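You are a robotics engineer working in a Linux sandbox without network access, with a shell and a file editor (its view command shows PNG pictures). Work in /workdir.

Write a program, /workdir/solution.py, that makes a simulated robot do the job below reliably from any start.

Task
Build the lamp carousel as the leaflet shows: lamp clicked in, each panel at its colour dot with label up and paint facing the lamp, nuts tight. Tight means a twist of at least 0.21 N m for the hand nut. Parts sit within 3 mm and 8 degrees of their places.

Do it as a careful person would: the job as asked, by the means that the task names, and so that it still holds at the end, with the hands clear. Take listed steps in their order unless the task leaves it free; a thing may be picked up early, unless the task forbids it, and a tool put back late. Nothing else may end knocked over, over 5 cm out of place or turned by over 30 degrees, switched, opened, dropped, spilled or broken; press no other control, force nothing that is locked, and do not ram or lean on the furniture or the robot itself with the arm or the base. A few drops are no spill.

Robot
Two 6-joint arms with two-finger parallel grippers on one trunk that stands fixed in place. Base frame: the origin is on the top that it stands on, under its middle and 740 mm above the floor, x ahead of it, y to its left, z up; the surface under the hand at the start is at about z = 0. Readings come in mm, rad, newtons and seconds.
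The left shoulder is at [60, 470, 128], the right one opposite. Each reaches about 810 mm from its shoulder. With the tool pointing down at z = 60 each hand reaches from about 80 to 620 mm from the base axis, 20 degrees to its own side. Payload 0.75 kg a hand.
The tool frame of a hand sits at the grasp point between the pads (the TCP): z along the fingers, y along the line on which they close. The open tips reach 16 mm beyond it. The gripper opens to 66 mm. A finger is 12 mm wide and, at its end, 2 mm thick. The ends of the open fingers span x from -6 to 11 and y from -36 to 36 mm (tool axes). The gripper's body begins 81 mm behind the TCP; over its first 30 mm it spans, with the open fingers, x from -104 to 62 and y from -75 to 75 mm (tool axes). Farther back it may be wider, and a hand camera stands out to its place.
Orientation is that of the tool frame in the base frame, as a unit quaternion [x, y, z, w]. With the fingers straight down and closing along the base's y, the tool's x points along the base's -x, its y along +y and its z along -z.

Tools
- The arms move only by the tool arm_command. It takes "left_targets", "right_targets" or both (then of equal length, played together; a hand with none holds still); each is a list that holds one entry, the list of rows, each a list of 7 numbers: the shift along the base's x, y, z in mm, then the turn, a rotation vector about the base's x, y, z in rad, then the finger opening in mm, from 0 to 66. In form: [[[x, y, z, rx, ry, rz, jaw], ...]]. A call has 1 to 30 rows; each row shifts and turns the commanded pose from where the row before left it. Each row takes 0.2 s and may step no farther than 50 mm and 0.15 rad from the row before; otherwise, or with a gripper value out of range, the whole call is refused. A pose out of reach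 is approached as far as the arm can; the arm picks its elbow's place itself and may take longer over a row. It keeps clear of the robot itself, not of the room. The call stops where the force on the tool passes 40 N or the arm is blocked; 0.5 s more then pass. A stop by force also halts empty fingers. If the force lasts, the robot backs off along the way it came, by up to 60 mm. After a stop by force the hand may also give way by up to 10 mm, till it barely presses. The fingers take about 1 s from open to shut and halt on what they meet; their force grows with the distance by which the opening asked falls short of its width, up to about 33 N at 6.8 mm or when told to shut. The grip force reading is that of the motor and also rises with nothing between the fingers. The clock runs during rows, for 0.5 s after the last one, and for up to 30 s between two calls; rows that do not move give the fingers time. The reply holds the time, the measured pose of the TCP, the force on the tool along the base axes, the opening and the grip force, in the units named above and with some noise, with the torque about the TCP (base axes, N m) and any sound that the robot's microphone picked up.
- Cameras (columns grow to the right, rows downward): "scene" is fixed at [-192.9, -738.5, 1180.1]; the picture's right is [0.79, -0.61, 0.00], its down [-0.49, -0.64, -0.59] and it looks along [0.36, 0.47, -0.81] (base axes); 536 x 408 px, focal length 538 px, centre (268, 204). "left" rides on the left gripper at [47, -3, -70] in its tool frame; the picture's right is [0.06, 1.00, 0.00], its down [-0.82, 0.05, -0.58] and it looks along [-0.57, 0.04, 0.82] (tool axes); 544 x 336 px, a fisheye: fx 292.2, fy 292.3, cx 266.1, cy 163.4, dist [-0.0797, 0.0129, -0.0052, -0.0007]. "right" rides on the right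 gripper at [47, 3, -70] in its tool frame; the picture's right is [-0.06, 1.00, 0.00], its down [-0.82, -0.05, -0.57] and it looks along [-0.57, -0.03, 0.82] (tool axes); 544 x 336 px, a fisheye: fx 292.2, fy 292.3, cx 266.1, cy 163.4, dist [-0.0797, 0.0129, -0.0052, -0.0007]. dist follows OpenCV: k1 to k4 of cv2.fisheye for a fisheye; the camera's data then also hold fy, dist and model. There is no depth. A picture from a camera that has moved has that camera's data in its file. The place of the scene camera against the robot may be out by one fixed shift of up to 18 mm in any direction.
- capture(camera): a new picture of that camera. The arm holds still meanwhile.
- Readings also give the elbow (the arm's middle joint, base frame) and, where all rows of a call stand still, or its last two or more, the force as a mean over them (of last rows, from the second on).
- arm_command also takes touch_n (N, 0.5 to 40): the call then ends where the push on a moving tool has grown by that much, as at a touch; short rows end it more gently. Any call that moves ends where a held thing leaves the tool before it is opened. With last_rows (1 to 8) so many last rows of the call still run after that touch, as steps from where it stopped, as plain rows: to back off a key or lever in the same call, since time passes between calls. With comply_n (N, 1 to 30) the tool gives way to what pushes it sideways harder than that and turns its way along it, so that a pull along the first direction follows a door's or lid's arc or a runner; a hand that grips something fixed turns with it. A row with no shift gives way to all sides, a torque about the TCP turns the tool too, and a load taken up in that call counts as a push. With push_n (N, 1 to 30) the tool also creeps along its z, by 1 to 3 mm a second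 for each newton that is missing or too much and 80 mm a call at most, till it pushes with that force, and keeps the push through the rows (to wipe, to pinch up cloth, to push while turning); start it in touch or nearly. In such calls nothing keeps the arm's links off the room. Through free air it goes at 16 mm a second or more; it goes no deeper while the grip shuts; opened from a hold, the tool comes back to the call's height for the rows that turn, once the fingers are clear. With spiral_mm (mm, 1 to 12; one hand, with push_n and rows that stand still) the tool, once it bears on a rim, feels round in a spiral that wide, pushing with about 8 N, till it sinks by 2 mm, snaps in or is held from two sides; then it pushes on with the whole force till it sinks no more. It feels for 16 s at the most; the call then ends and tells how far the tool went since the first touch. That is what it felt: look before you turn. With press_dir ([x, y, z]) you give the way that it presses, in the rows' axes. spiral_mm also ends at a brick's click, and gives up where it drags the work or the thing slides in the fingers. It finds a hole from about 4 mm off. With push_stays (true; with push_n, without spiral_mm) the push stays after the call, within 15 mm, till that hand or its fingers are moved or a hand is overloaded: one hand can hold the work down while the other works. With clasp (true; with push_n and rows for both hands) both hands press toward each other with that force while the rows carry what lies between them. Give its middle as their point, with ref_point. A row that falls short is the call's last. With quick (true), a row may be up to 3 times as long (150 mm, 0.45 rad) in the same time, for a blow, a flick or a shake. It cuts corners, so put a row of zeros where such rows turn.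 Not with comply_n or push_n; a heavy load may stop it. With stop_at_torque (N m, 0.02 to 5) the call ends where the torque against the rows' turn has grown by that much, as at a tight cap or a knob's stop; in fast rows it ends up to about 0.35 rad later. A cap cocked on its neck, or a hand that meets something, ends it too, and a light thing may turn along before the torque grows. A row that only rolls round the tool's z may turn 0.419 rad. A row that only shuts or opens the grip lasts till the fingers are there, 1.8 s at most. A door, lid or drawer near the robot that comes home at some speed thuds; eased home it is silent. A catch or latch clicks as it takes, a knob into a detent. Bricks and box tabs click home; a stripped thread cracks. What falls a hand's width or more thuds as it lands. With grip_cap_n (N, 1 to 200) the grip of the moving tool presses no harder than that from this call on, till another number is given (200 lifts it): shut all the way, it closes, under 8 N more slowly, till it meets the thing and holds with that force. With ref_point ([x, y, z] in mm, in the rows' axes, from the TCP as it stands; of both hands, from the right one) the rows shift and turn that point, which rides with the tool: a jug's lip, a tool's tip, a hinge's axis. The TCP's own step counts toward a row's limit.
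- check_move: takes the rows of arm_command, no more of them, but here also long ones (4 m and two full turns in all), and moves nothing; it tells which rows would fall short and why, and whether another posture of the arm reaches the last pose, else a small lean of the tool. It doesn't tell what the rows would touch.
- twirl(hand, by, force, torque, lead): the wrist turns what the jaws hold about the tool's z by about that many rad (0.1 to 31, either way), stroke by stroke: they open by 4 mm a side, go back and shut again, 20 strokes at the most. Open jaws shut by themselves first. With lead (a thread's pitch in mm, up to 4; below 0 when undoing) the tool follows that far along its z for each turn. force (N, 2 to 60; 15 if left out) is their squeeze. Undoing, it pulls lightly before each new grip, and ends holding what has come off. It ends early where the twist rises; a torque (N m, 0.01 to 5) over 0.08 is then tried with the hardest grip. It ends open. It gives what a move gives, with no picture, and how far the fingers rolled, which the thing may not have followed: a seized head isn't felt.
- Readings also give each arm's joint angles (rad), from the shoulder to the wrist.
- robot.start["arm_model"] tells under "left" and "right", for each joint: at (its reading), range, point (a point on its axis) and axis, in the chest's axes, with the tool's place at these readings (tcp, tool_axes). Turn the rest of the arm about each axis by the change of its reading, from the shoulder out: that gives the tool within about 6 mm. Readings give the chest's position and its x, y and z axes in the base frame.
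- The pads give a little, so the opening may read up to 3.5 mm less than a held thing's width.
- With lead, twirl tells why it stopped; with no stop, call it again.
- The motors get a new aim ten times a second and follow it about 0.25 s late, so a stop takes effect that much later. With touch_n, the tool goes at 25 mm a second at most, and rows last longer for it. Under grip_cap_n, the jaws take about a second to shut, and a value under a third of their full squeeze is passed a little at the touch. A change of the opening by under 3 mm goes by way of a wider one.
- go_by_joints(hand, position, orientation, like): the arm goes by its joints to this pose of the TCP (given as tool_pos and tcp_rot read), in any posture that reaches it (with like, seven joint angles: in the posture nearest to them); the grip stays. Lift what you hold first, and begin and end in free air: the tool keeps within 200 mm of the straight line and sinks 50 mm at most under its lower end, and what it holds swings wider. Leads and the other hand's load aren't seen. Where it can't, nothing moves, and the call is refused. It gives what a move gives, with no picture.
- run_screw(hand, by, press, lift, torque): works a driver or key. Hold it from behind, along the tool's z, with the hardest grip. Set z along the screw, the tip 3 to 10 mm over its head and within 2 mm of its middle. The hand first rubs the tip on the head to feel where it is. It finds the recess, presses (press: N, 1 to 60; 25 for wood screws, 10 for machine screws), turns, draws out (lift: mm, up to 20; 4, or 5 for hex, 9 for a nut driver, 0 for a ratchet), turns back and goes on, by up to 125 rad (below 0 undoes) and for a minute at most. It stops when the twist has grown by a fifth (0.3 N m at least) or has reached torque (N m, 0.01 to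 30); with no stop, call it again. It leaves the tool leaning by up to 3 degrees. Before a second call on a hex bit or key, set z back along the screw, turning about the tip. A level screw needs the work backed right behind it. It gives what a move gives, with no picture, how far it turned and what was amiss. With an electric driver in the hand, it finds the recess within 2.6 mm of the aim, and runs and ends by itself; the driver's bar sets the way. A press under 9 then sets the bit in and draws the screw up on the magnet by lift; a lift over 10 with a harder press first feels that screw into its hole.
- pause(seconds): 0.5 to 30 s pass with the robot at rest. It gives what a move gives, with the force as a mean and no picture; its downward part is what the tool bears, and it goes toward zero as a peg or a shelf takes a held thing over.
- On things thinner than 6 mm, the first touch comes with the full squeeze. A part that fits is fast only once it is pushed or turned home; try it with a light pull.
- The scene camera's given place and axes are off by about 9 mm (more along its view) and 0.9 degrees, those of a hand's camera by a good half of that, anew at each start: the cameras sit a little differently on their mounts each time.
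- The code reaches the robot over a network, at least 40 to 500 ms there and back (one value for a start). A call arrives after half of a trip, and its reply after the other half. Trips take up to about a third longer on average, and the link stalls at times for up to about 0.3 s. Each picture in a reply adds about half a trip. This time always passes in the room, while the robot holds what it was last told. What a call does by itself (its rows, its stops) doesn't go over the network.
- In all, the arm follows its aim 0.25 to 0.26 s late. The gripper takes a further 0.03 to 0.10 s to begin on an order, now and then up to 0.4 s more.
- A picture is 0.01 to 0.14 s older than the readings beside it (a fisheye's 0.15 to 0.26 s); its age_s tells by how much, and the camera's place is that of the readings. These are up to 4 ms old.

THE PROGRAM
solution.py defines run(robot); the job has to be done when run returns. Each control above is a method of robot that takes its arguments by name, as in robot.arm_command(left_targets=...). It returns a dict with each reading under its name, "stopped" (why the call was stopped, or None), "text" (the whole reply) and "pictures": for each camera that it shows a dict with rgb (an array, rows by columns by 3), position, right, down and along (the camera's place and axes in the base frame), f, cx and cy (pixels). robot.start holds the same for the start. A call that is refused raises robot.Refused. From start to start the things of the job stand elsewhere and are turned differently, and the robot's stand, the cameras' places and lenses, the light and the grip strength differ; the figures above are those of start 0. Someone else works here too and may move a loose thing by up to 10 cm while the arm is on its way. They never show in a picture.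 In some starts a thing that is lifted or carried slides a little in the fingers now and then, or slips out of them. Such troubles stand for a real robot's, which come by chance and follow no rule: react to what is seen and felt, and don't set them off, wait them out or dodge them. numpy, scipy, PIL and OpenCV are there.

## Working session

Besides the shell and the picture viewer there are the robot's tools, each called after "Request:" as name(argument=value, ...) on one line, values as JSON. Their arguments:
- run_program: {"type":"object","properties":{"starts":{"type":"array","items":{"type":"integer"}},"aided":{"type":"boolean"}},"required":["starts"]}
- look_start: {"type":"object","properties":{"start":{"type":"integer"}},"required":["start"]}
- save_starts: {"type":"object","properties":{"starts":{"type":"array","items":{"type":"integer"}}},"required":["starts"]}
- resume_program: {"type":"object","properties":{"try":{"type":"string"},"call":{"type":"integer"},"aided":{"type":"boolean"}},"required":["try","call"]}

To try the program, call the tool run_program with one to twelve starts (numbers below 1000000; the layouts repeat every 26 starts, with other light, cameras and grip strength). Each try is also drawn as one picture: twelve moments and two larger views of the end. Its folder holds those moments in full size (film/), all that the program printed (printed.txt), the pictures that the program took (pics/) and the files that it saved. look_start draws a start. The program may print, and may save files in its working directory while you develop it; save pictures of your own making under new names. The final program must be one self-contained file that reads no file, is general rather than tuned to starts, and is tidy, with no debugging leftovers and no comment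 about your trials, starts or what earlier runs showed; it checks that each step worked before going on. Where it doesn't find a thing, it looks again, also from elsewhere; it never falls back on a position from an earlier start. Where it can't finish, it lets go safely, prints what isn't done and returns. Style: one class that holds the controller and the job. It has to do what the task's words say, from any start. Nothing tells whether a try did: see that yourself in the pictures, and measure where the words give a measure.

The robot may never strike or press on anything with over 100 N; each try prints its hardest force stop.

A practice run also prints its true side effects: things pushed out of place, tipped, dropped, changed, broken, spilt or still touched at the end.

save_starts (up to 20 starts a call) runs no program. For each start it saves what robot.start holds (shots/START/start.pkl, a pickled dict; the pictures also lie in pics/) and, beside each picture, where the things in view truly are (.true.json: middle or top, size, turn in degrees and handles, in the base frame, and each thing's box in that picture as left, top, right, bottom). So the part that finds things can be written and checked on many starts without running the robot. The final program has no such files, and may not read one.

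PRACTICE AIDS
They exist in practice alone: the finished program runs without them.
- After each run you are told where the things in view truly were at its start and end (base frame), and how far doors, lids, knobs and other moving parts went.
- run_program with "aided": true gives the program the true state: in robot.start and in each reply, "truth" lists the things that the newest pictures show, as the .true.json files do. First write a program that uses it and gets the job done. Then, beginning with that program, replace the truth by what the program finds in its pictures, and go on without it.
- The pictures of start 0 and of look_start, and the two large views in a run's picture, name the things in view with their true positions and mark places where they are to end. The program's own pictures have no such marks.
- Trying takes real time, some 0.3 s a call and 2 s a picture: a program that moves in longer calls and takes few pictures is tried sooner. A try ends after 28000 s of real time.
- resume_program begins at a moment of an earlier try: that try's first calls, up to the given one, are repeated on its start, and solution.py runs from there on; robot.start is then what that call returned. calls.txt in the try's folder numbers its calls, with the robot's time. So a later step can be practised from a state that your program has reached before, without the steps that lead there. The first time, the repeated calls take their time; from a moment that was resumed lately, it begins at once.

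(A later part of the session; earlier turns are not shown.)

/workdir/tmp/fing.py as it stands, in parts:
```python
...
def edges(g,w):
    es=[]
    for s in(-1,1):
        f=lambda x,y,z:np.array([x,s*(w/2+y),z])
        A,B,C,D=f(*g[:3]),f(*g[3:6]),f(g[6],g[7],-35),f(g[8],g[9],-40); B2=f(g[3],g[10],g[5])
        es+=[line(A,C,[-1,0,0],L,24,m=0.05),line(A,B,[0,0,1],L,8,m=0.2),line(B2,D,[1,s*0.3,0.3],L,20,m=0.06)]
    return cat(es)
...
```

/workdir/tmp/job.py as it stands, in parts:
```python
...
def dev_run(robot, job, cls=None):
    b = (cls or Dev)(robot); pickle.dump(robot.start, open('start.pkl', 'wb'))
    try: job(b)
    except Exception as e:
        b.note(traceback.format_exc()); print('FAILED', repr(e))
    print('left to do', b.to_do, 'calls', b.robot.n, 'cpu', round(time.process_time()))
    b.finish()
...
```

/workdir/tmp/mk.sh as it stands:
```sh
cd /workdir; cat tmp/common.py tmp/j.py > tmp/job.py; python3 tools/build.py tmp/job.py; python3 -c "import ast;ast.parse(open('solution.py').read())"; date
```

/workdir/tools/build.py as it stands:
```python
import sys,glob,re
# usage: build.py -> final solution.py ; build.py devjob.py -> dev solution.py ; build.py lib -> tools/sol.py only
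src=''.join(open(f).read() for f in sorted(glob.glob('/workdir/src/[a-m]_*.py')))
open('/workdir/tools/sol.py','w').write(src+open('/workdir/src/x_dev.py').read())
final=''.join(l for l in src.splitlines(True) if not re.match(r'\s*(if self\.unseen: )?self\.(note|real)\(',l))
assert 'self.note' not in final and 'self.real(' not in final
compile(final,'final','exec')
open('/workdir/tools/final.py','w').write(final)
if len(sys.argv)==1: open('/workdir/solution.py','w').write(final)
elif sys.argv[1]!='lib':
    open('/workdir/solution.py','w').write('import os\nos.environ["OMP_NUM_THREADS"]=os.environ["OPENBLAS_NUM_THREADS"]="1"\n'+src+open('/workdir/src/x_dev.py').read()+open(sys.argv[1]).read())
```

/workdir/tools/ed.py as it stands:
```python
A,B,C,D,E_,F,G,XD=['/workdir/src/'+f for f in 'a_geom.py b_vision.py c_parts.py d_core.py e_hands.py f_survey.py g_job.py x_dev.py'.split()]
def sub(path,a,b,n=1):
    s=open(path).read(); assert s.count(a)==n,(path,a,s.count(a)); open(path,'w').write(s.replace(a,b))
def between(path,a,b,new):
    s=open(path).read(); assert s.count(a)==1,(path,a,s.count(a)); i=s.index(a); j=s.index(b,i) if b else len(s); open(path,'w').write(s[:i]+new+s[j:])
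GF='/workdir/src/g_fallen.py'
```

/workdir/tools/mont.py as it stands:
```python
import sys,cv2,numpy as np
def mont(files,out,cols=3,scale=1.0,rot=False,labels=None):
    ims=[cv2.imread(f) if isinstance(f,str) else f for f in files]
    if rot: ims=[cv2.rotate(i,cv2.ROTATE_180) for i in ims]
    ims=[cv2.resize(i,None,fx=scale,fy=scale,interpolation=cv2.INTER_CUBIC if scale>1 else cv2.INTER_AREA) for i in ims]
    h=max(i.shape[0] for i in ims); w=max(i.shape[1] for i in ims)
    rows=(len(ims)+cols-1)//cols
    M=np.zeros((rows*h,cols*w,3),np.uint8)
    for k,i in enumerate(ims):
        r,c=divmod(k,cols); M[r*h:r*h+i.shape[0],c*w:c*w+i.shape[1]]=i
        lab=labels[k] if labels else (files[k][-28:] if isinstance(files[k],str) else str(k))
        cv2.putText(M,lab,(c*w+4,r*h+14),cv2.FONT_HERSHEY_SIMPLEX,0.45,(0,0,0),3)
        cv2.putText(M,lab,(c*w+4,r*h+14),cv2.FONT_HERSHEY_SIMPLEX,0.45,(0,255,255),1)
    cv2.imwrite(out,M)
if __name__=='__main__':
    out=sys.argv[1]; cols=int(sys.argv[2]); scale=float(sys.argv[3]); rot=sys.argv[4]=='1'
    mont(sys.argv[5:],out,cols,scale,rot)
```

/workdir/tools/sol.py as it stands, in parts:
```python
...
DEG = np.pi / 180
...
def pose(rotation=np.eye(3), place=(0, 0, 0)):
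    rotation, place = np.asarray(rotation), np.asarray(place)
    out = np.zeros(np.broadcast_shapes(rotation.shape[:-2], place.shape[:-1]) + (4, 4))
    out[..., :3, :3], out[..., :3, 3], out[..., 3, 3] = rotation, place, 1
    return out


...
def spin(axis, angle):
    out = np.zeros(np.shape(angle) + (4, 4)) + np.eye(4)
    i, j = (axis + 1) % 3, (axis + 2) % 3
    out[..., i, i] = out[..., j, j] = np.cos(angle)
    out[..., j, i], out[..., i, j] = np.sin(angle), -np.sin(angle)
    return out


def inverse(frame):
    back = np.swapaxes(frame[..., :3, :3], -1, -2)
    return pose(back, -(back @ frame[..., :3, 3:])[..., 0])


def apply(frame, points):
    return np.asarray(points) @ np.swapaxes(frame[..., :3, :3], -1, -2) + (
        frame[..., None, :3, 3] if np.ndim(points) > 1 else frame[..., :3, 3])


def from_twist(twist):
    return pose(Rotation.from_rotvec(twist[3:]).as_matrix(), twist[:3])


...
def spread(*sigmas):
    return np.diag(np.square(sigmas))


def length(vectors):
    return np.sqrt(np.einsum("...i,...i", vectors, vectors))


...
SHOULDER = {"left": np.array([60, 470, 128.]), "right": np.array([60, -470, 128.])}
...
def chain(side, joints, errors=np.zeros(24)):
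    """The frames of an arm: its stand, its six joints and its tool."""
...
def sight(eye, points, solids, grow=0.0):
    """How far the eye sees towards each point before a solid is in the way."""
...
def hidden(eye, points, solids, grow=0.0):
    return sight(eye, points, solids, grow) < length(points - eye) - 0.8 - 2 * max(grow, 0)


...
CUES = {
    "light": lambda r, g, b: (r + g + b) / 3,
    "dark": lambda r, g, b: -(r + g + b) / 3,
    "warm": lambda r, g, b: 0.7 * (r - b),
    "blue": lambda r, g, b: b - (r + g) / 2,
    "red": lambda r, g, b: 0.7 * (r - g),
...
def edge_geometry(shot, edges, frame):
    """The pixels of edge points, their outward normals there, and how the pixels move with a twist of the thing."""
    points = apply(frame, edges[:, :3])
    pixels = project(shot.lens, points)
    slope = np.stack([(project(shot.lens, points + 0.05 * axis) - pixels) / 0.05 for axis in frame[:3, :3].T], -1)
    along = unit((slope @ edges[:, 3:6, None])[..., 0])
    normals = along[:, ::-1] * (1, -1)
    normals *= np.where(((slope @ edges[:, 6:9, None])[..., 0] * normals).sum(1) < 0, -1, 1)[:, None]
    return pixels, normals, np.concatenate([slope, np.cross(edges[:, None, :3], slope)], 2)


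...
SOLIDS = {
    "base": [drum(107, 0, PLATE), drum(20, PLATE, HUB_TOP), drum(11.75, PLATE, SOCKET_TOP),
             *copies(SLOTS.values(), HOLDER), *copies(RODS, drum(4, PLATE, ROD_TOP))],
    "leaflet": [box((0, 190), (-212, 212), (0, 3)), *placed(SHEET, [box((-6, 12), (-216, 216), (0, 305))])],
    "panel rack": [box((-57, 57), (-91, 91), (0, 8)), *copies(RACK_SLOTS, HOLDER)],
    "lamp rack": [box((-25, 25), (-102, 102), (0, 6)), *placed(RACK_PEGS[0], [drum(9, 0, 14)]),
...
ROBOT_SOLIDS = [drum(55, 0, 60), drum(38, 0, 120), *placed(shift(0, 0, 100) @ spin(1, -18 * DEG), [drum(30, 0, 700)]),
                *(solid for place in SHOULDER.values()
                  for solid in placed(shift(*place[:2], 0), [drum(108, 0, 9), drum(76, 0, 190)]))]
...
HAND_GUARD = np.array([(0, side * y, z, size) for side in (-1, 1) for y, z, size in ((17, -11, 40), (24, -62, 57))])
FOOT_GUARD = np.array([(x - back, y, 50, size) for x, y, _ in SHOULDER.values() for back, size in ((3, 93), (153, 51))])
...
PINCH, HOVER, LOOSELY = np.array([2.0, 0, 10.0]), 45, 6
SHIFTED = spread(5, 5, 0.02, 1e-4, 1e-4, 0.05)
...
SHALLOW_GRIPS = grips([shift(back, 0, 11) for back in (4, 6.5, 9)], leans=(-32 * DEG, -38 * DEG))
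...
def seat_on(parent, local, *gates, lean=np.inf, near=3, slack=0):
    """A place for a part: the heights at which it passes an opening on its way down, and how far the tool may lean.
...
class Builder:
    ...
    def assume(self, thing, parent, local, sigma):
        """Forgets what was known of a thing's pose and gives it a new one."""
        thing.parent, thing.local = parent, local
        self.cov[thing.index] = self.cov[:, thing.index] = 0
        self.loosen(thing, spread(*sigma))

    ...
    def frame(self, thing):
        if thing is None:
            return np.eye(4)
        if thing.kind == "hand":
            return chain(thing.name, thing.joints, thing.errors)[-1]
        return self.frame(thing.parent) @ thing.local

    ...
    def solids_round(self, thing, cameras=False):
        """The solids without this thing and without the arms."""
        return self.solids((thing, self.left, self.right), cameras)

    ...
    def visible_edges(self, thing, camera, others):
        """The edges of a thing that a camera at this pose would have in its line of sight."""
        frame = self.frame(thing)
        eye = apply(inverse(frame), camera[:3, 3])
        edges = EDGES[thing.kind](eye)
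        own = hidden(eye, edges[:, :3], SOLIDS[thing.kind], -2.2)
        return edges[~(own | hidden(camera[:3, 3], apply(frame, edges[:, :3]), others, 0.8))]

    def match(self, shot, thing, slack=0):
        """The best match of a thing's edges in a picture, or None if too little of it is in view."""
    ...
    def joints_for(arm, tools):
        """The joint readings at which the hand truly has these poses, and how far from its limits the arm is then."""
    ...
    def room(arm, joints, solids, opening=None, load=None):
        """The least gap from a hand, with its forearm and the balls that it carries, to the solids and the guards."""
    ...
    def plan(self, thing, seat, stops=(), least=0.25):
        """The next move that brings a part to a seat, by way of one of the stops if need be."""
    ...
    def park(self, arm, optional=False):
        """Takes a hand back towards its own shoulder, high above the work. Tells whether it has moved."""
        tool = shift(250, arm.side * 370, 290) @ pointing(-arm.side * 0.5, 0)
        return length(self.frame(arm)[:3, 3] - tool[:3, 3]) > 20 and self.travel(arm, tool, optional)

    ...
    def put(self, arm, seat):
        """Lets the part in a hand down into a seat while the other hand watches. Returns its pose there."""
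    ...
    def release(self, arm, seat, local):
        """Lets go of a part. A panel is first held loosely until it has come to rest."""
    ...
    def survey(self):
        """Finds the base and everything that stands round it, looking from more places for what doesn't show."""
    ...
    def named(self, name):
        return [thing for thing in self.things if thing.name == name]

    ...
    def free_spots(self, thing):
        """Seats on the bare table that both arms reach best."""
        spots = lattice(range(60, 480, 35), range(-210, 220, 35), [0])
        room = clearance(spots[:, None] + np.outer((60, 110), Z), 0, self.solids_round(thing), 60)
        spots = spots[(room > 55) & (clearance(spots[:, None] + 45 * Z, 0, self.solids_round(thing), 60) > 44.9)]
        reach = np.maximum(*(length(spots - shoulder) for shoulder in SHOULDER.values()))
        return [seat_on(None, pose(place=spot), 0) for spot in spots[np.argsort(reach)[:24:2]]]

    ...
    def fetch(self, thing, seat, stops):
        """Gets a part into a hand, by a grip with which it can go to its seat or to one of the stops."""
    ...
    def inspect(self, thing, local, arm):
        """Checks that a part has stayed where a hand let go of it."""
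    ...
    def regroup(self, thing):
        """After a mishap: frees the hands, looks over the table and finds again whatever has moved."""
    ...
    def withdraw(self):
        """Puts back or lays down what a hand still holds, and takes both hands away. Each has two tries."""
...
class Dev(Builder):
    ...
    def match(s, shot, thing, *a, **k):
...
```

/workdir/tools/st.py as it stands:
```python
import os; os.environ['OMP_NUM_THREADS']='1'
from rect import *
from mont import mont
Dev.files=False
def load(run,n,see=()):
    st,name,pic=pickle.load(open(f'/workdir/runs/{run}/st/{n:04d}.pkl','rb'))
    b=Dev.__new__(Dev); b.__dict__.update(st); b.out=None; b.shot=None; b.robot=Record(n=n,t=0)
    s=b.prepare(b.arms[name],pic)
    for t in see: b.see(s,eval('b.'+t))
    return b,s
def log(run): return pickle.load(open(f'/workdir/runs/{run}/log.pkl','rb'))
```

```bash
cd /workdir; cat > tmp/e.py <<'E'
from ed import *
sub(D,'''        own = hidden(eye, edges[:, :3], SOLIDS[thing.kind], -2.2)
        return edges[~(own | hidden(camera[:3, 3], apply(frame, edges[:, :3]), others, 0.8))]
''','''        points = apply(frame, edges[:, :3])
        lost = hidden(eye, edges[:, :3], SOLIDS[thing.kind], -2.2) | hidden(camera[:3, 3], points, others, 0.8)
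        if thing.kind == "nut" and thing.parent is None:
            # A black edge doesn't show in front of the black robot.
            lost |= np.isfinite(sight(camera[:3, 3], points, ROBOT_SOLIDS, -3))
        return edges[~lost]
''')
E
cp tools/sol.py tmp/sol_before.py
cat > tmp/p2.py <<'E'
import sys; sys.path.insert(0,'/workdir/tools')
from st import *
Dev.quiet=True
for run,n in (('042_start3',43),('042_start3',46),('042_start285',45)):
    for seed in range(4):
        b,s=load(run,n); b.rng=np.random.default_rng(seed)
        nut=min(b.named('nut'),key=lambda t:length(b.frame(t)[:2,3]-(65,-355)))
        f=b.match(s,nut); g=b.match(s,nut,SHIFTED+spread(0,0,0,0,0,.25))
        print(run,n,[(len(x.edges),round(x.share,2),round(x.surprise,1),(b.frame(nut)@from_twist(x.twist))[:3,3].round(1)) if x else None for x in (f,g)])
E
python3 tmp/p2.py; PYTHONPATH=tools:$PYTHONPATH python3 tmp/e.py; python3 tools/build.py lib; echo; python3 tmp/p2.py
```

```text
042_start3 43 [(60, np.float64(0.16), np.float64(6.0), array([  60.2, -349.8,   -0.3])), (60, np.float64(0.16), np.float64(1.4), array([  60.2, -349.7,   -0.1]))]
042_start3 43 [(60, np.float64(0.17), np.float64(6.0), array([  60.1, -349.9,   -0.3])), (60, np.float64(0.17), np.float64(1.4), array([  60.2, -349.8,   -0.1]))]
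042_start3 43 [(60, np.float64(0.17), np.float64(6.0), array([  60. , -349.9,   -0.3])), (60, np.float64(0.15), np.float64(1.4), array([  60. , -349.8,   -0.1]))]
042_start3 43 [(60, np.float64(0.17), np.float64(5.9), array([  60.2, -349.9,   -0.4])), (60, np.float64(0.17), np.float64(1.3), array([  60.2, -349.8,   -0.1]))]
042_start3 46 [(60, np.float64(0.35), np.float64(8.5), array([  60.5, -348.4,   -0.7])), (60, np.float64(0.37), np.float64(2.2), array([  61. , -347.9,   -0.2]))]
042_start3 46 [(60, np.float64(0.35), np.float64(7.9), array([  60.7, -348.6,   -0.7])), (60, np.float64(0.38), np.float64(2.2), array([  60.2, -347.8,   -0.2]))]
042_start3 46 [(60, np.float64(0.36), np.float64(8.6), array([  60.5, -348.3,   -0.7])), (60, np.float64(0.39), np.float64(2.3), array([  60.2, -347.7,   -0.3]))]
042_start3 46 [(60, np.float64(0.38), np.float64(9.6), array([  60.5, -348. ,   -0.8])), (60, np.float64(0.38), np.float64(2.2), array([  60.7, -347.9,   -0.2]))]
042_start285 45 [(48, np.float64(0.19), np.float64(9.0), array([  59.9, -348.4,   -0.4])), (48, np.float64(0.19), np.float64(2.0), array([  59.9, -348.3,   -0.1]))]
042_start285 45 [(48, np.float64(0.18), np.float64(9.1), array([  59.8, -348.3,   -0.4])), (48, np.float64(0.18), np.float64(2.0), array([  60.2, -348.1,   -0.1]))]
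042_start285 45 [(48, np.float64(0.19), np.float64(8.9), array([  59.9, -348.4,   -0.4])), (48, np.float64(0.19), np.float64(2.1), array([  59.7, -348.3,   -0.1]))]
042_start285 45 [(48, np.float64(0.19), np.float64(9.1), array([  59.8, -348.4,   -0.4])), (48, np.float64(0.19), np.float64(2.0), array([  59.8, -348.3,   -0.1]))]

042_start3 43 [(44, np.float64(0.28), np.float64(1.4), array([  64.1, -352.6,   -0.4])), (44, np.float64(0.24), np.float64(1.1), array([  60.2, -351.3,   -0.1]))]
042_start3 43 [(44, np.float64(0.31), np.float64(2.6), array([  64.4, -351.6,   -0.4])), (44, np.float64(0.24), np.float64(1.1), array([  60.2, -351.3,   -0. ]))]
042_start3 43 [(44, np.float64(0.28), np.float64(1.3), array([  64. , -352.6,   -0.3])), (44, np.float64(0.29), np.float64(1.1), array([  63.6, -351.8,    0. ]))]
042_start3 43 [(44, np.float64(0.33), np.float64(1.4), array([  63.8, -352.6,   -0.1])), (44, np.float64(0.23), np.float64(1.3), array([  59.5, -350.9,    0. ]))]
042_start3 46 [(37, np.float64(0.85), np.float64(0.2), array([  63.6, -356.2,    0.1])), (37, np.float64(0.85), np.float64(0.1), array([  63.6, -356.3,   -0. ]))]
042_start3 46 [(37, np.float64(0.85), np.float64(0.2), array([  63.6, -356.2,    0.1])), (37, np.float64(0.84), np.float64(0.1), array([  63.6, -356.2,   -0. ]))]
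042_start3 46 [(37, np.float64(0.85), np.float64(0.2), array([  63.6, -356.2,    0.1])), (37, np.float64(0.84), np.float64(0.1), array([  63.6, -356.2,   -0. ]))]
042_start3 46 [(37, np.float64(0.85), np.float64(0.2), array([  63.6, -356.2,    0.1])), (37, np.float64(0.84), np.float64(0.1), array([  63.6, -356.2,   -0. ]))]
042_start285 45 [(33, np.float64(0.61), np.float64(0.2), array([  64.2, -355. ,    0.2])), (33, np.float64(0.27), np.float64(1.7), array([  62.7, -349.6,    0. ]))]
042_start285 45 [(33, np.float64(0.65), np.float64(0.2), array([  64.4, -355.7,   -0.1])), (33, np.float64(0.63), np.float64(0.1), array([  64.1, -354.8,    0.1]))]
042_start285 45 [(33, np.float64(0.61), np.float64(0.1), array([  64.1, -354.8,    0.1])), (33, np.float64(0.61), np.float64(0.1), array([  64.1, -354.8,    0.1]))]
042_start285 45 [(33, np.float64(0.61), np.float64(0.1), array([  64.1, -354.8,    0.1])), (33, np.float64(0.31), np.float64(1.2), array([  64.1, -357. ,    0.1]))]
```

```bash
cd /workdir; cat > tmp/e.py <<'E'
from ed import *
sub(D,'''            # A black edge doesn't show in front of the black robot.
            lost |= np.isfinite(sight(camera[:3, 3], points, ROBOT_SOLIDS, -3))
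''','''            # A black edge doesn't show in front of the black robot, and in its shade only by colour.
            lost |= np.isfinite(sight(camera[:3, 3], points, ROBOT_SOLIDS, -3))
            edges[:, -1] = list(CUES).index("not mat")
''')
E
cat > tmp/p3.py <<'E'
import sys,glob; sys.path.insert(0,'/workdir/tools')
from st import *
Dev.quiet=True
for run in ('042_start3','042_start285','042_start327'):
  for f in sorted(glob.glob(f'/workdir/runs/{run}/st/*.pkl')):
    n=int(f[-8:-4]); b,s=load(run,n); out=[]
    for nut in b.named('nut'):
        if nut.parent is None:
            b.rng=np.random.default_rng(0); x=b.match(s,nut,SHIFTED+spread(0,0,0,0,0,.25))
            if x: out.append(f"n{len(x.edges)} sh{x.share:.2f} {(b.frame(nut)@from_twist(x.twist))[:2,3].round(1)}")
    if out: print(run,n,*out)
E
python3 tmp/p3.py; PYTHONPATH=tools:$PYTHONPATH python3 tmp/e.py; python3 tools/build.py lib; echo; python3 tmp/p3.py; python3 tmp/p2.py | sed 's/np.float64//g'
```

```text
042_start3 24 n42 sh0.97 [ 108.5 -131.1] n76 sh0.90 [  71.  -242.4]
042_start3 26 n65 sh0.87 [ 106.7 -132. ]
042_start3 29 n31 sh1.00 [  69.2 -242.2] n60 sh0.93 [ 171.3 -324. ]
042_start3 43 n15 sh0.81 [  68.9 -241. ] n44 sh0.23 [  59.6 -350.9]
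042_start3 46 n60 sh0.98 [ 105.7 -129.3] n48 sh1.00 [  69.4 -240.4] n37 sh0.84 [  63.6 -356.2]
042_start285 24 n60 sh0.91 [157.8 -43.4] n60 sh0.99 [ 175.4 -111.4] n48 sh1.00 [ -13.2 -306. ]
042_start285 26 n74 sh0.96 [158.3 -43.6] n72 sh0.90 [ 175.7 -111.9] n60 sh0.97 [ -13.5 -306.2]
042_start285 28 n60 sh0.90 [157.  -39.9] n21 sh0.85 [ 173.8 -108. ]
042_start285 31 n48 sh0.94 [ -13.  -306.9]
042_start285 45 n33 sh0.29 [  62.8 -349.9]
042_start327 24 n60 sh0.94 [ 140.1 -294.1] n60 sh0.93 [  78.  -288.9]
042_start327 26 n59 sh0.88 [ 139.9 -292.6] n60 sh0.90 [  77.9 -287.6]
042_start327 33 n30 sh0.91 [ 140.1 -292.7]

042_start3 24 n42 sh0.97 [ 108.5 -131.1] n76 sh0.90 [  71.  -242.4]
042_start3 26 n65 sh0.87 [ 106.7 -131.9]
042_start3 29 n31 sh1.00 [  69.2 -242.2] n60 sh0.93 [ 171.3 -324. ]
042_start3 43 n15 sh0.81 [  68.9 -241. ] n44 sh0.71 [  63.1 -356.3]
042_start3 46 n60 sh0.98 [ 105.7 -129.3] n48 sh1.00 [  69.4 -240.4] n37 sh0.91 [  63.4 -355.9]
042_start285 24 n60 sh0.91 [157.8 -43.4] n60 sh0.99 [ 175.4 -111.4] n48 sh1.00 [ -13.2 -306. ]
042_start285 26 n74 sh0.96 [158.3 -43.6] n72 sh0.88 [ 175.5 -112.7] n60 sh0.97 [ -13.5 -306.2]
042_start285 28 n60 sh0.90 [157.  -39.9] n21 sh0.85 [ 173.8 -108. ]
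042_start285 31 n48 sh0.94 [ -13.  -306.9]
042_start285 45 n33 sh0.73 [  64.2 -355. ]
042_start327 24 n60 sh0.94 [ 140.1 -294.1] n60 sh0.93 [  78.  -288.9]
042_start327 26 n59 sh0.90 [ 139.9 -292.6] n60 sh0.90 [  77.9 -287.6]
042_start327 33 n30 sh0.91 [ 140.1 -292.7]
042_start3 43 [(44, (0.71), (0.6), array([  63.1, -356.3,   -0.3])), (44, (0.71), (0.3), array([  63.1, -356.3,   -0.4]))]
042_start3 43 [(44, (0.71), (0.6), array([  63.1, -356.3,   -0.3])), (44, (0.71), (0.3), array([  63.1, -356.3,   -0.4]))]
042_start3 43 [(44, (0.71), (0.6), array([  63.1, -356.3,   -0.3])), (44, (0.71), (0.3), array([  63.1, -356.3,   -0.4]))]
042_start3 43 [(44, (0.71), (0.6), array([  63.1, -356.3,   -0.3])), (44, (0.73), (0.3), array([  63.1, -356.3,   -0.4]))]
042_start3 46 [(37, (0.91), (0.2), array([  63.4, -355.9,    0. ])), (37, (0.91), (0.1), array([  63.4, -356. ,   -0. ]))]
042_start3 46 [(37, (0.91), (0.2), array([  63.4, -355.9,    0. ])), (37, (0.91), (0.1), array([  63.4, -356. ,   -0. ]))]
042_start3 46 [(37, (0.91), (0.2), array([  63.4, -355.9,    0. ])), (37, (0.91), (0.1), array([  63.4, -356. ,   -0. ]))]
042_start3 46 [(37, (0.91), (0.2), array([  63.4, -356. ,    0. ])), (37, (0.91), (0.1), array([  63.4, -356. ,   -0. ]))]
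042_start285 45 [(33, (0.73), (0.2), array([  64.2, -355. ,    0.2])), (33, (0.74), (0.2), array([  64.2, -355. ,    0.2]))]
042_start285 45 [(33, (0.73), (0.2), array([  64.2, -355. ,    0.1])), (33, (0.73), (0.2), array([  64.2, -355. ,    0.2]))]
042_start285 45 [(33, (0.73), (0.2), array([  64.2, -355. ,    0.2])), (33, (0.73), (0.2), array([  64.2, -355. ,    0.2]))]
042_start285 45 [(33, (0.73), (0.2), array([  64.2, -355. ,    0.2])), (33, (0.73), (0.2), array([  64.2, -355. ,    0.2]))]
```

```bash
cd /workdir; cat > tmp/p4.py <<'E'
import sys,glob; sys.path.insert(0,'/workdir/tools')
from st import *
import sol
Dev.quiet=True
for run,n in (('042_start3',46),('042_start285',45),('042_start327',26)):
    b,s=load(run,n)
    nut=min(b.named('nut'),key=lambda t:length(b.frame(t)[:2,3]-(65,-355)))
    arm=b.right
    for y in (-353,-355,-357,-359):
        p=np.array([65,y,0.]); b.assume(nut,None,pose(place=p),(2,2,.02,1e-4,1e-4,.1)); nut.seat=seat_on(None,pose(place=p),0)
        mv=b.plan(nut,b.free_spots(nut)[0])
        tools=pose(place=p)@spin(2,90*DEG)@SHALLOW_GRIPS
        j,mg=b.joints_for(arm,tools)
        guards = apply(chain(arm.name, j)[7], HAND_GUARD[:, :3])[..., None, :]
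        gaps = (length(guards - FOOT_GUARD[:, :3]) - HAND_GUARD[:, 3:] - FOOT_GUARD[:, 3]).min((-1,-2))
        print(run,y,round(mv.merit,4),apply(mv.grip,PINCH).round(1),'room',b.room(arm,j,b.solids_round(nut),36).round(1),'guard',gaps.round(1))
E
python3 tmp/p4.py
cat > tmp/j.py <<'E'
def hop(b, nut, seat):
    b.fetch(nut, seat, []); arm = b.move.arm
    print('grip', round(b.move.merit, 4), apply(b.move.grip, PINCH).round(1), 'true', apply(inverse(nut.local), PINCH).round(1), 'w', arm.opening)
    local = b.put(arm, seat); b.release(arm, seat, local); b.inspect(nut, local, arm); b.park(arm)
    print('at', b.frame(nut)[:3, 3].round(1), 'aim', seat.local[:3, 3].round(), 'call', b.robot.n)
def job(b):
    b.survey()
    foot = SHOULDER['right'][:2]
    nut = min(b.named('nut'), key=lambda n: length(b.frame(n)[:2, 3] - (65, -355)))
    for r, a in ((114, 88), (122, 110)):
        p = np.r_[foot + r * np.array([np.cos(a * DEG), np.sin(a * DEG)]), 0]
        was = nut.local.copy()
        ROBOT_SOLIDS[5].half[:2] = 98
        hop(b, nut, seat_on(None, pose(place=p), 0))
        ROBOT_SOLIDS[5].half[:2] = 108
        b.assume(nut, None, was, (2, 2, .02, 1e-4, 1e-4, .1)); nut.seat = seat_on(None, was, 0)
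        for k in range(4):
            try:
                b.regroup(nut); print('found', b.frame(nut)[:3, 3].round(1), nut.seat.slack)
                hop(b, nut, b.free_spots(nut)[0]); break
            except RuntimeError as e:
                print('mishap', e); b.misfits += [(arm.name, b.frame(arm)) for arm in b.arms.values()]
    b.withdraw()
def run(robot):
    dev_run(robot, job)
E
bash tmp/mk.sh
```

```text
042_start3 -353 0.004 [ 0.  4. 11.] room [3.8 3.8 3.8 3.8 3.8 3.8] guard [ 4.7  6.5  7.1  8.9  9.6 11.4]
042_start3 -355 0.0015 [ 0.   6.5 11. ] room [2.7 3.5 3.8 3.8 3.8 3.8] guard [2.7 4.5 5.2 7.  7.6 9.4]
042_start3 -357 0.0005 [ 0.  9. 11.] room [0.8 1.7 3.2 3.8 3.8 3.8] guard [0.8 2.6 3.2 5.  5.7 7.5]
042_start3 -359 0.0003 [ 0.  9. 11.] room [-1.2  0.6  1.2  2.1  3.7  3.8] guard [-1.2  0.6  1.2  3.1  3.7  5.5]
042_start285 -353 0.0 [-1.  0. 11.] room [3.8 3.8 3.8 3.8 3.8 3.8] guard [ 6.8  8.6  9.2 11.  11.7 13.5]
042_start285 -355 0.0 [-1.  0. 11.] room [3.5 3.5 3.8 3.8 3.8 3.8] guard [ 4.8  6.6  7.3  9.1  9.7 11.5]
042_start285 -357 0.0 [-1.  0. 11.] room [1.5 1.7 3.8 3.8 3.8 3.8] guard [2.8 4.6 5.3 7.1 7.8 9.6]
042_start285 -359 0.0 [-1.  0. 11.] room [0.1 1.  2.  2.1 3.8 3.8] guard [0.9 2.7 3.3 5.1 5.8 7.6]
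042_start327 -353 0.0014 [ 0.  4. 11.] room [2.5 3.8 3.8 3.8 3.8 3.8] guard [2.5 4.4 5.  6.8 7.5 9.3]
042_start327 -355 0.0007 [ 0.  9. 11.] room [0.5 2.4 3.  3.8 3.8 3.8] guard [0.5 2.4 3.  4.9 5.5 7.3]
042_start327 -357 0.0004 [ 0.  9. 11.] room [-1.4  0.4  1.   2.9  3.5  3.8] guard [-1.4  0.4  1.   2.9  3.5  5.4]
042_start327 -359 0.0 [-1.  0. 11.] room [-3.4 -1.5 -0.9  0.9  1.5  3.4] guard [-3.4 -1.5 -0.9  0.9  1.5  3.4]
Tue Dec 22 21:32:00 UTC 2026
```

```bash
cd /workdir; sed -i 's/hop(b, nut, b.free_spots(nut)\[0\]); break/hop(b, nut, max(b.free_spots(nut), key=lambda s: b.plan(nut, s).merit)); break/' tmp/j.py; bash tmp/mk.sh
```

```text
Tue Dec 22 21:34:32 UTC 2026
```

Request:
run_program(starts=[327,3,285], aided=true)

```text
start 327: the program ran to its end; ended at 56 s after 24 calls; force stops 0; side effects: none; picture: runs/043_start327/film.png
truly, at the start (base frame, mm): carousel base middle [346.0, -65.0, 77.0], turned 172.0 degrees; red exposure panel middle [295.0, 198.0, 68.0], turned -96.0 degrees; yellow exposure panel middle [226.0, 267.0, 68.0], turned -96.0 degrees; blue exposure panel middle [213.0, 144.0, 68.0], turned -96.0 degrees; orange exposure panel middle [289.0, 136.0, 68.0], turned -96.0 degrees; green exposure panel middle [224.0, 205.0, 68.0], turned -96.0 degrees; purple exposure panel middle [301.0, 259.0, 68.0], turned -96.0 degrees; narrow filter tube middle [221.0, -449.0, 57.0], turned -77.0 degrees; wide filter tube middle [248.0, -379.0, 57.0], turned 96.0 degrees; filter lid middle [444.0, -342.0, 9.0], turned 32.0 degrees; spacer tube middle [335.0, -332.0, 67.0], turned -76.0 degrees; spacer tube middle [347.0, -382.0, 67.0], turned -76.0 degrees; spacer tube middle [359.0, -433.0, 67.0], turned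 -76.0 degrees; top ring middle [496.0, 228.0, 17.0], turned -95.0 degrees; xenon lamp middle [323.0, -281.0, 69.0], turned -76.0 degrees; hand nut middle [258.0, -234.0, 8.0], turned 83.0 degrees
truly, at the end (base frame, mm): carousel base middle [346.0, -65.0, 77.0], turned 172.0 degrees; red exposure panel middle [295.0, 198.0, 68.0], turned -96.0 degrees; yellow exposure panel middle [226.0, 267.0, 68.0], turned -96.0 degrees; blue exposure panel middle [213.0, 144.0, 68.0], turned -96.0 degrees; orange exposure panel middle [289.0, 136.0, 68.0], turned -96.0 degrees; green exposure panel middle [224.0, 205.0, 68.0], turned -96.0 degrees; purple exposure panel middle [301.0, 259.0, 68.0], turned -96.0 degrees; narrow filter tube middle [221.0, -449.0, 57.0], turned -77.0 degrees; wide filter tube middle [248.0, -379.0, 57.0], turned 96.0 degrees; filter lid middle [444.0, -342.0, 9.0], turned 32.0 degrees; spacer tube middle [335.0, -332.0, 67.0], turned -76.0 degrees; spacer tube middle [347.0, -382.0, 67.0], turned -76.0 degrees; spacer tube middle [359.0, -433.0, 67.0], turned -76.0 degrees; top ring middle [496.0, 228.0, 17.0], turned -95.0 degrees; xenon lamp middle [323.0, -281.0, 69.0], turned -76.0 degrees; hand nut middle [258.0, -234.0, 8.0], turned 83.0 degrees
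FAILED RuntimeError("the nut isn't where it was")
left to do ['lamp', 'narrow tube', 'wide tube', 'lid', 'blue panel', 'yellow panel', 'red panel', 'orange panel', 'green panel', 'purple panel', 'spacer', 'spacer', 'spacer', 'ring', 'nut', 'nut', 'nut', 'last look'] calls 24 cpu 6

start 3: the program ran to its end; ended at 87 s after 45 calls; force stops 0; side effects: none; picture: runs/043_start3/film.png
truly, at the start (base frame, mm): carousel base middle [270.0, -21.0, 77.0], turned -91.0 degrees; red exposure panel middle [227.0, 266.0, 68.0], turned -100.0 degrees; yellow exposure panel middle [163.0, 340.0, 68.0], turned -100.0 degrees; orange exposure panel middle [216.0, 205.0, 68.0], turned -100.0 degrees; green exposure panel middle [156.0, 279.0, 68.0], turned -100.0 degrees; purple exposure panel middle [237.0, 327.0, 68.0], turned -100.0 degrees; narrow filter tube middle [423.0, -118.0, 57.0], turned -43.0 degrees; wide filter tube middle [306.0, -277.0, 57.0], turned 88.0 degrees; filter lid middle [225.0, -426.0, 9.0], turned -52.0 degrees; spacer tube middle [388.0, -235.0, 67.0], turned -92.0 degrees; spacer tube middle [387.0, -287.0, 67.0], turned -92.0 degrees; spacer tube middle [385.0, -339.0, 67.0], turned -92.0 degrees; top ring middle [427.0, 294.0, 17.0], turned -94.0 degrees; xenon lamp middle [390.0, -183.0, 69.0], turned -92.0 degrees; hand nut middle [103.0, -131.0, 8.0], turned 21.0 degrees; hand nut middle [66.0, -242.0, 8.0], turned 174.0 degrees
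truly, at the end (base frame, mm): carousel base middle [270.0, -21.0, 77.0], turned -91.0 degrees; red exposure panel middle [227.0, 266.0, 68.0], turned -100.0 degrees; yellow exposure panel middle [163.0, 340.0, 68.0], turned -100.0 degrees; blue exposure panel middle [141.0, 218.0, 68.0], turned -100.0 degrees; orange exposure panel middle [216.0, 205.0, 68.0], turned -100.0 degrees; green exposure panel middle [156.0, 279.0, 68.0], turned -100.0 degrees; purple exposure panel middle [237.0, 327.0, 68.0], turned -100.0 degrees; narrow filter tube middle [423.0, -118.0, 57.0], turned -43.0 degrees; wide filter tube middle [306.0, -277.0, 57.0], turned 88.0 degrees; filter lid middle [225.0, -426.0, 9.0], turned -52.0 degrees; spacer tube middle [388.0, -235.0, 67.0], turned -92.0 degrees; spacer tube middle [387.0, -287.0, 67.0], turned -92.0 degrees; spacer tube middle [385.0, -339.0, 67.0], turned -92.0 degrees; top ring middle [427.0, 294.0, 17.0], turned -94.0 degrees; xenon lamp middle [390.0, -183.0, 69.0], turned -92.0 degrees; hand nut middle [103.0, -131.0, 8.0], turned 21.0 degrees
grip 0.0023 [ 0.   6.5 11. ] true [-0.2  6.5 11.3] w 26.6
FAILED RuntimeError("the nut hasn't stayed in place")
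left to do ['lamp', 'narrow tube', 'wide tube', 'lid', 'blue panel', 'yellow panel', 'red panel', 'orange panel', 'green panel', 'purple panel', 'spacer', 'spacer', 'spacer', 'ring', 'nut', 'nut', 'nut', 'last look'] calls 45 cpu 7

start 285: the program ran to its end; ended at 344 s after 153 calls; force stops 0; side effects: none; picture: runs/043_start285/film.png
truly, at the start (base frame, mm): carousel base middle [308.0, 32.0, 77.0], turned 90.0 degrees; red exposure panel middle [229.0, 298.0, 68.0], turned -73.0 degrees; yellow exposure panel middle [138.0, 336.0, 68.0], turned -73.0 degrees; blue exposure panel middle [174.0, 217.0, 68.0], turned -73.0 degrees; orange exposure panel middle [247.0, 239.0, 68.0], turned -73.0 degrees; green exposure panel middle [160.0, 278.0, 68.0], turned -73.0 degrees; purple exposure panel middle [211.0, 358.0, 68.0], turned -73.0 degrees; narrow filter tube middle [83.0, 60.0, 57.0], turned 116.0 degrees; wide filter tube middle [171.0, -191.0, 57.0], turned -90.0 degrees; filter lid middle [384.0, -132.0, 9.0], turned -130.0 degrees; spacer tube middle [268.0, -186.0, 67.0], turned -84.0 degrees; spacer tube middle [274.0, -238.0, 67.0], turned -84.0 degrees; spacer tube middle [280.0, -290.0, 67.0], turned -84.0 degrees; top ring middle [428.0, 341.0, 17.0], turned -95.0 degrees; xenon lamp middle [263.0, -134.0, 69.0], turned -84.0 degrees; hand nut middle [163.0, -43.0, 8.0], turned 157.0 degrees
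truly, at the end (base frame, mm): carousel base middle [308.0, 32.0, 77.0], turned 90.0 degrees; red exposure panel middle [229.0, 298.0, 68.0], turned -73.0 degrees; yellow exposure panel middle [138.0, 336.0, 68.0], turned -73.0 degrees; blue exposure panel middle [174.0, 217.0, 68.0], turned -73.0 degrees; orange exposure panel middle [247.0, 239.0, 68.0], turned -73.0 degrees; green exposure panel middle [160.0, 278.0, 68.0], turned -73.0 degrees; purple exposure panel middle [211.0, 358.0, 68.0], turned -73.0 degrees; narrow filter tube middle [83.0, 60.0, 57.0], turned 116.0 degrees; wide filter tube middle [171.0, -191.0, 57.0], turned -90.0 degrees; filter lid middle [384.0, -132.0, 9.0], turned -130.0 degrees; spacer tube middle [268.0, -186.0, 67.0], turned -84.0 degrees; spacer tube middle [274.0, -238.0, 67.0], turned -84.0 degrees; spacer tube middle [280.0, -290.0, 67.0], turned -84.0 degrees; top ring middle [428.0, 341.0, 17.0], turned -95.0 degrees; xenon lamp middle [263.0, -134.0, 69.0], turned -84.0 degrees; hand nut middle [163.0, -43.0, 8.0], turned 157.0 degrees
grip 0.0081 [-1.   3.9 11. ] true [-1.3  4.5 11.1] w 26.7
at [  64. -356.    0.] aim [  64. -356.    0.] call 47
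found [  63.9 -355.5   -0. ] 0
grip 0.0065 [-1.   3.9 11. ] true [-1.2  4.4 10.6] w 27.1
at [  59.7 -174.6   -0. ] aim [  60. -175.    0.] call 89
grip 0.1075 [ 0.3 -1.  11. ] true [ 0.2 -0.8 10.1] w 26.7
at [  18.6 -356.6    0. ] aim [  18. -355.    0.] call 106
found [  18.9 -357.2    0. ] 0
grip 0.0081 [-1.   3.9 11. ] true [-0.8  3.6 10.4] w 26.6
at [  61.3 -172.8   -0. ] aim [  60. -175.    0.] call 153
left to do ['lamp', 'narrow tube', 'wide tube', 'lid', 'blue panel', 'yellow panel', 'red panel', 'orange panel', 'green panel', 'purple panel', 'spacer', 'spacer', 'spacer', 'ring', 'nut', 'nut', 'nut', 'last look'] calls 153 cpu 18
```

```bash
cd /workdir; for s in 3 327; do echo == $s; grep -v '^  File\|^    \|^Trace' runs/043_start$s/dev.txt | tail -19 | cut -c1-200; done; grep 'spot nut\|confirm nut' runs/043_start327/dev.txt runs/042_start327/dev.txt; python3 tools/mont.py tmp/m.png 2 0.8 0 $(ls runs/043_start3/ov/*.jpg | tail -3) runs/043_start327/ov/0024.jpg
```

```text
== 3
[37 74s cpu6] lower 9 [-3.   -3.16  8.05  0.52 -0.24  0.18] [1.2, -0.1, 0.7]
[38 76s cpu6] slide r [ 3.   3.2 -4. ] miss [-2.3 -4.1 -1.1]
[38 76s cpu6] lower 4 [-2.26 -4.17  2.91 -0.32 -0.36  0.32] [-0.4, -2.6, 0.5]
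[39 77s cpu6] slide r [ 2.3  4.1 -2.9] miss [-2.1 -3.4  0.8]
[39 77s cpu6] lower 0 [-2.08 -3.43  0.79 -0.22 -0.45  0.28] [-1.3, -1.5, 6.6]
[40 78s cpu6] jaw r 36.0 -> 35.8 0.0
[41 79s cpu6] slide r [-0.8 21.1 27.9] miss [-0.7 -2.2 -0. ]
[42 79s cpu6]   r no view of base
[42 79s cpu6]   r sees nut n60 sh0.24 sur1.5 [1.5 0.3 0. ] [ -0.  -0. -12.] sg [2.6 2.7 1.2] [ 0.2  0.2 11.5]
[42 79s cpu7]   r sees nut n60 sh0.23 sur1.8 [ 1.4 -0.  -3.5] [ 0.8 -1.4 -7.8] sg [2.6 2.7 1.2] [ 0.2  0.2 11.5]
[43 86s cpu7] travel r [  57. -296.  182.] q [ 1.55 -0.66  2.3   0.09  1.44  2.12] miss [ 0.1  0.6 -0.7] [-0.1  0.1 -0.1] 
[44 87s cpu7] jaw r 66.0 -> 65.9 0.0
[45 87s cpu7]   r sees right n104 sh0.69 sur0.5 [-0. -0. -0.] [-0.  0.  0.] sg [0.1 0.1 0.2] [0.1 0.1 0.1]
[45 87s cpu7]   r sees base n202 sh0.76 sur1.0 [-1.2  0.6  1. ] [0.1 0.  0. ] sg [1.7 1.6 1.8] [0.2 0.2 0.2]
[45 87s cpu7]   r sees nut n60 sh0.33 sur1.2 [ 1.8  1.9 -0.2] [ 0.  -0.   1.9] sg [2.5 2.4 0.9] [ 0.1  0.1 11.5]
[45 87s cpu7]   r sees nut n60 sh0.35 sur1.6 [ 2.1  1.7 -1.3] [ 0.4 -1.5  2.4] sg [2.5 2.4 0.9] [ 0.1  0.1 11.5]
[45 87s cpu7] Traceback (most recent call last):
RuntimeError: the nut hasn't stayed in place

== 327
[22 47s cpu5] confirm nut ....YY.Y
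[22 47s cpu6] spot nut 0.93 [  82. -286.    0.] 0
[22 47s cpu6]   l no view of nut
[22 47s cpu6]   l sees nut n71 sh0.96 sur0.6 [-1.2  2.8 -1.2] [ 0.1 -0.   1.4] sg [4.8 4.5 2.3] [ 0.2  0.2 14.3]
[22 47s cpu6]   l no view of nut
[22 47s cpu6]   l no view of nut
[22 47s cpu6]   r sees nut n60 sh0.87 sur2.4 [-0.3 -4.7 -0.4] [-0.1 -0.   1.6] sg [2.5 3.4 1.2] [0.2 0.2 2.4]
[22 47s cpu6]   r sees nut n48 sh0.72 sur3.7 [-0.5  0.1  0. ] [0.  0.  2.3] sg [1.8 1.9 1.1] [0.2 0.2 1.2]
[22 47s cpu6]   r no view of nut
[22 47s cpu6]   r sees nut n60 sh0.92 sur2.1 [ 0.3 -0.5 -0.2] [ 0.  -0.   1.3] sg [1.6 1.8 1.2] [0.2 0.2 0.9]
[22 47s cpu6] confirm nut .Y..YY.Y
[22 47s cpu6] paints [[0.0, 0.0, 0.0, 0.16, 0.01, 0.03], [0.97, 1.15, 0.7, 0.51, 0.74, 0.9]] [2 5 4 1 3 0] [ 4.  1.  1. 19.  1.  4.]
[22 47s cpu6] === nut right merit 0.004 lean 38 final [ 1.04  3.86 11.  ]
[23 56s cpu6] travel r [  87. -249.   53.] q [ 1.46  0.21  2.09 -0.02  1.49  0.04] miss [-0.2 -0.4 -1.2] [-0.1 -0.3  0.1] 
[24 56s cpu6]   r sees nut n60 sh0.00 sur0.0 [-0.  0.  0.] [0. 0. 0.] sg [1.3 1.8 1.3] [0.2 0.2 0.8]
[24 56s cpu6]   r sees nut n60 sh0.00 sur0.0 [-0. -0.  0.] [-0. -0.  0.] sg [1.3 1.8 1.3] [0.2 0.2 0.8]
[24 56s cpu6] Traceback (most recent call last):
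RuntimeError: the nut isn't where it was

runs/043_start327/dev.txt:[22 47s cpu5] spot nut 0.96 [ 258. -230.    0.] 0
runs/043_start327/dev.txt:[22 47s cpu5] confirm nut ..Y.YY.Y
runs/043_start327/dev.txt:[22 47s cpu5] spot nut 0.95 [ 142. -294.    0.] 0
runs/043_start327/dev.txt:[22 47s cpu5] confirm nut ....YY.Y
runs/043_start327/dev.txt:[22 47s cpu6] spot nut 0.93 [  82. -286.    0.] 0
runs/043_start327/dev.txt:[22 47s cpu6] confirm nut .Y..YY.Y
runs/042_start327/dev.txt:[22 47s cpu5] spot nut 0.96 [ 254. -230.    0.] 0
runs/042_start327/dev.txt:[22 47s cpu5] confirm nut ..Y.YY.Y
runs/042_start327/dev.txt:[22 47s cpu6] spot nut 0.95 [ 138. -294.    0.] 0
runs/042_start327/dev.txt:[22 47s cpu6] confirm nut ....YY.Y
runs/042_start327/dev.txt:[22 47s cpu6] spot nut 0.95 [  78. -286.    0.] 0
runs/042_start327/dev.txt:[22 47s cpu6] confirm nut .Y..YY.Y
```

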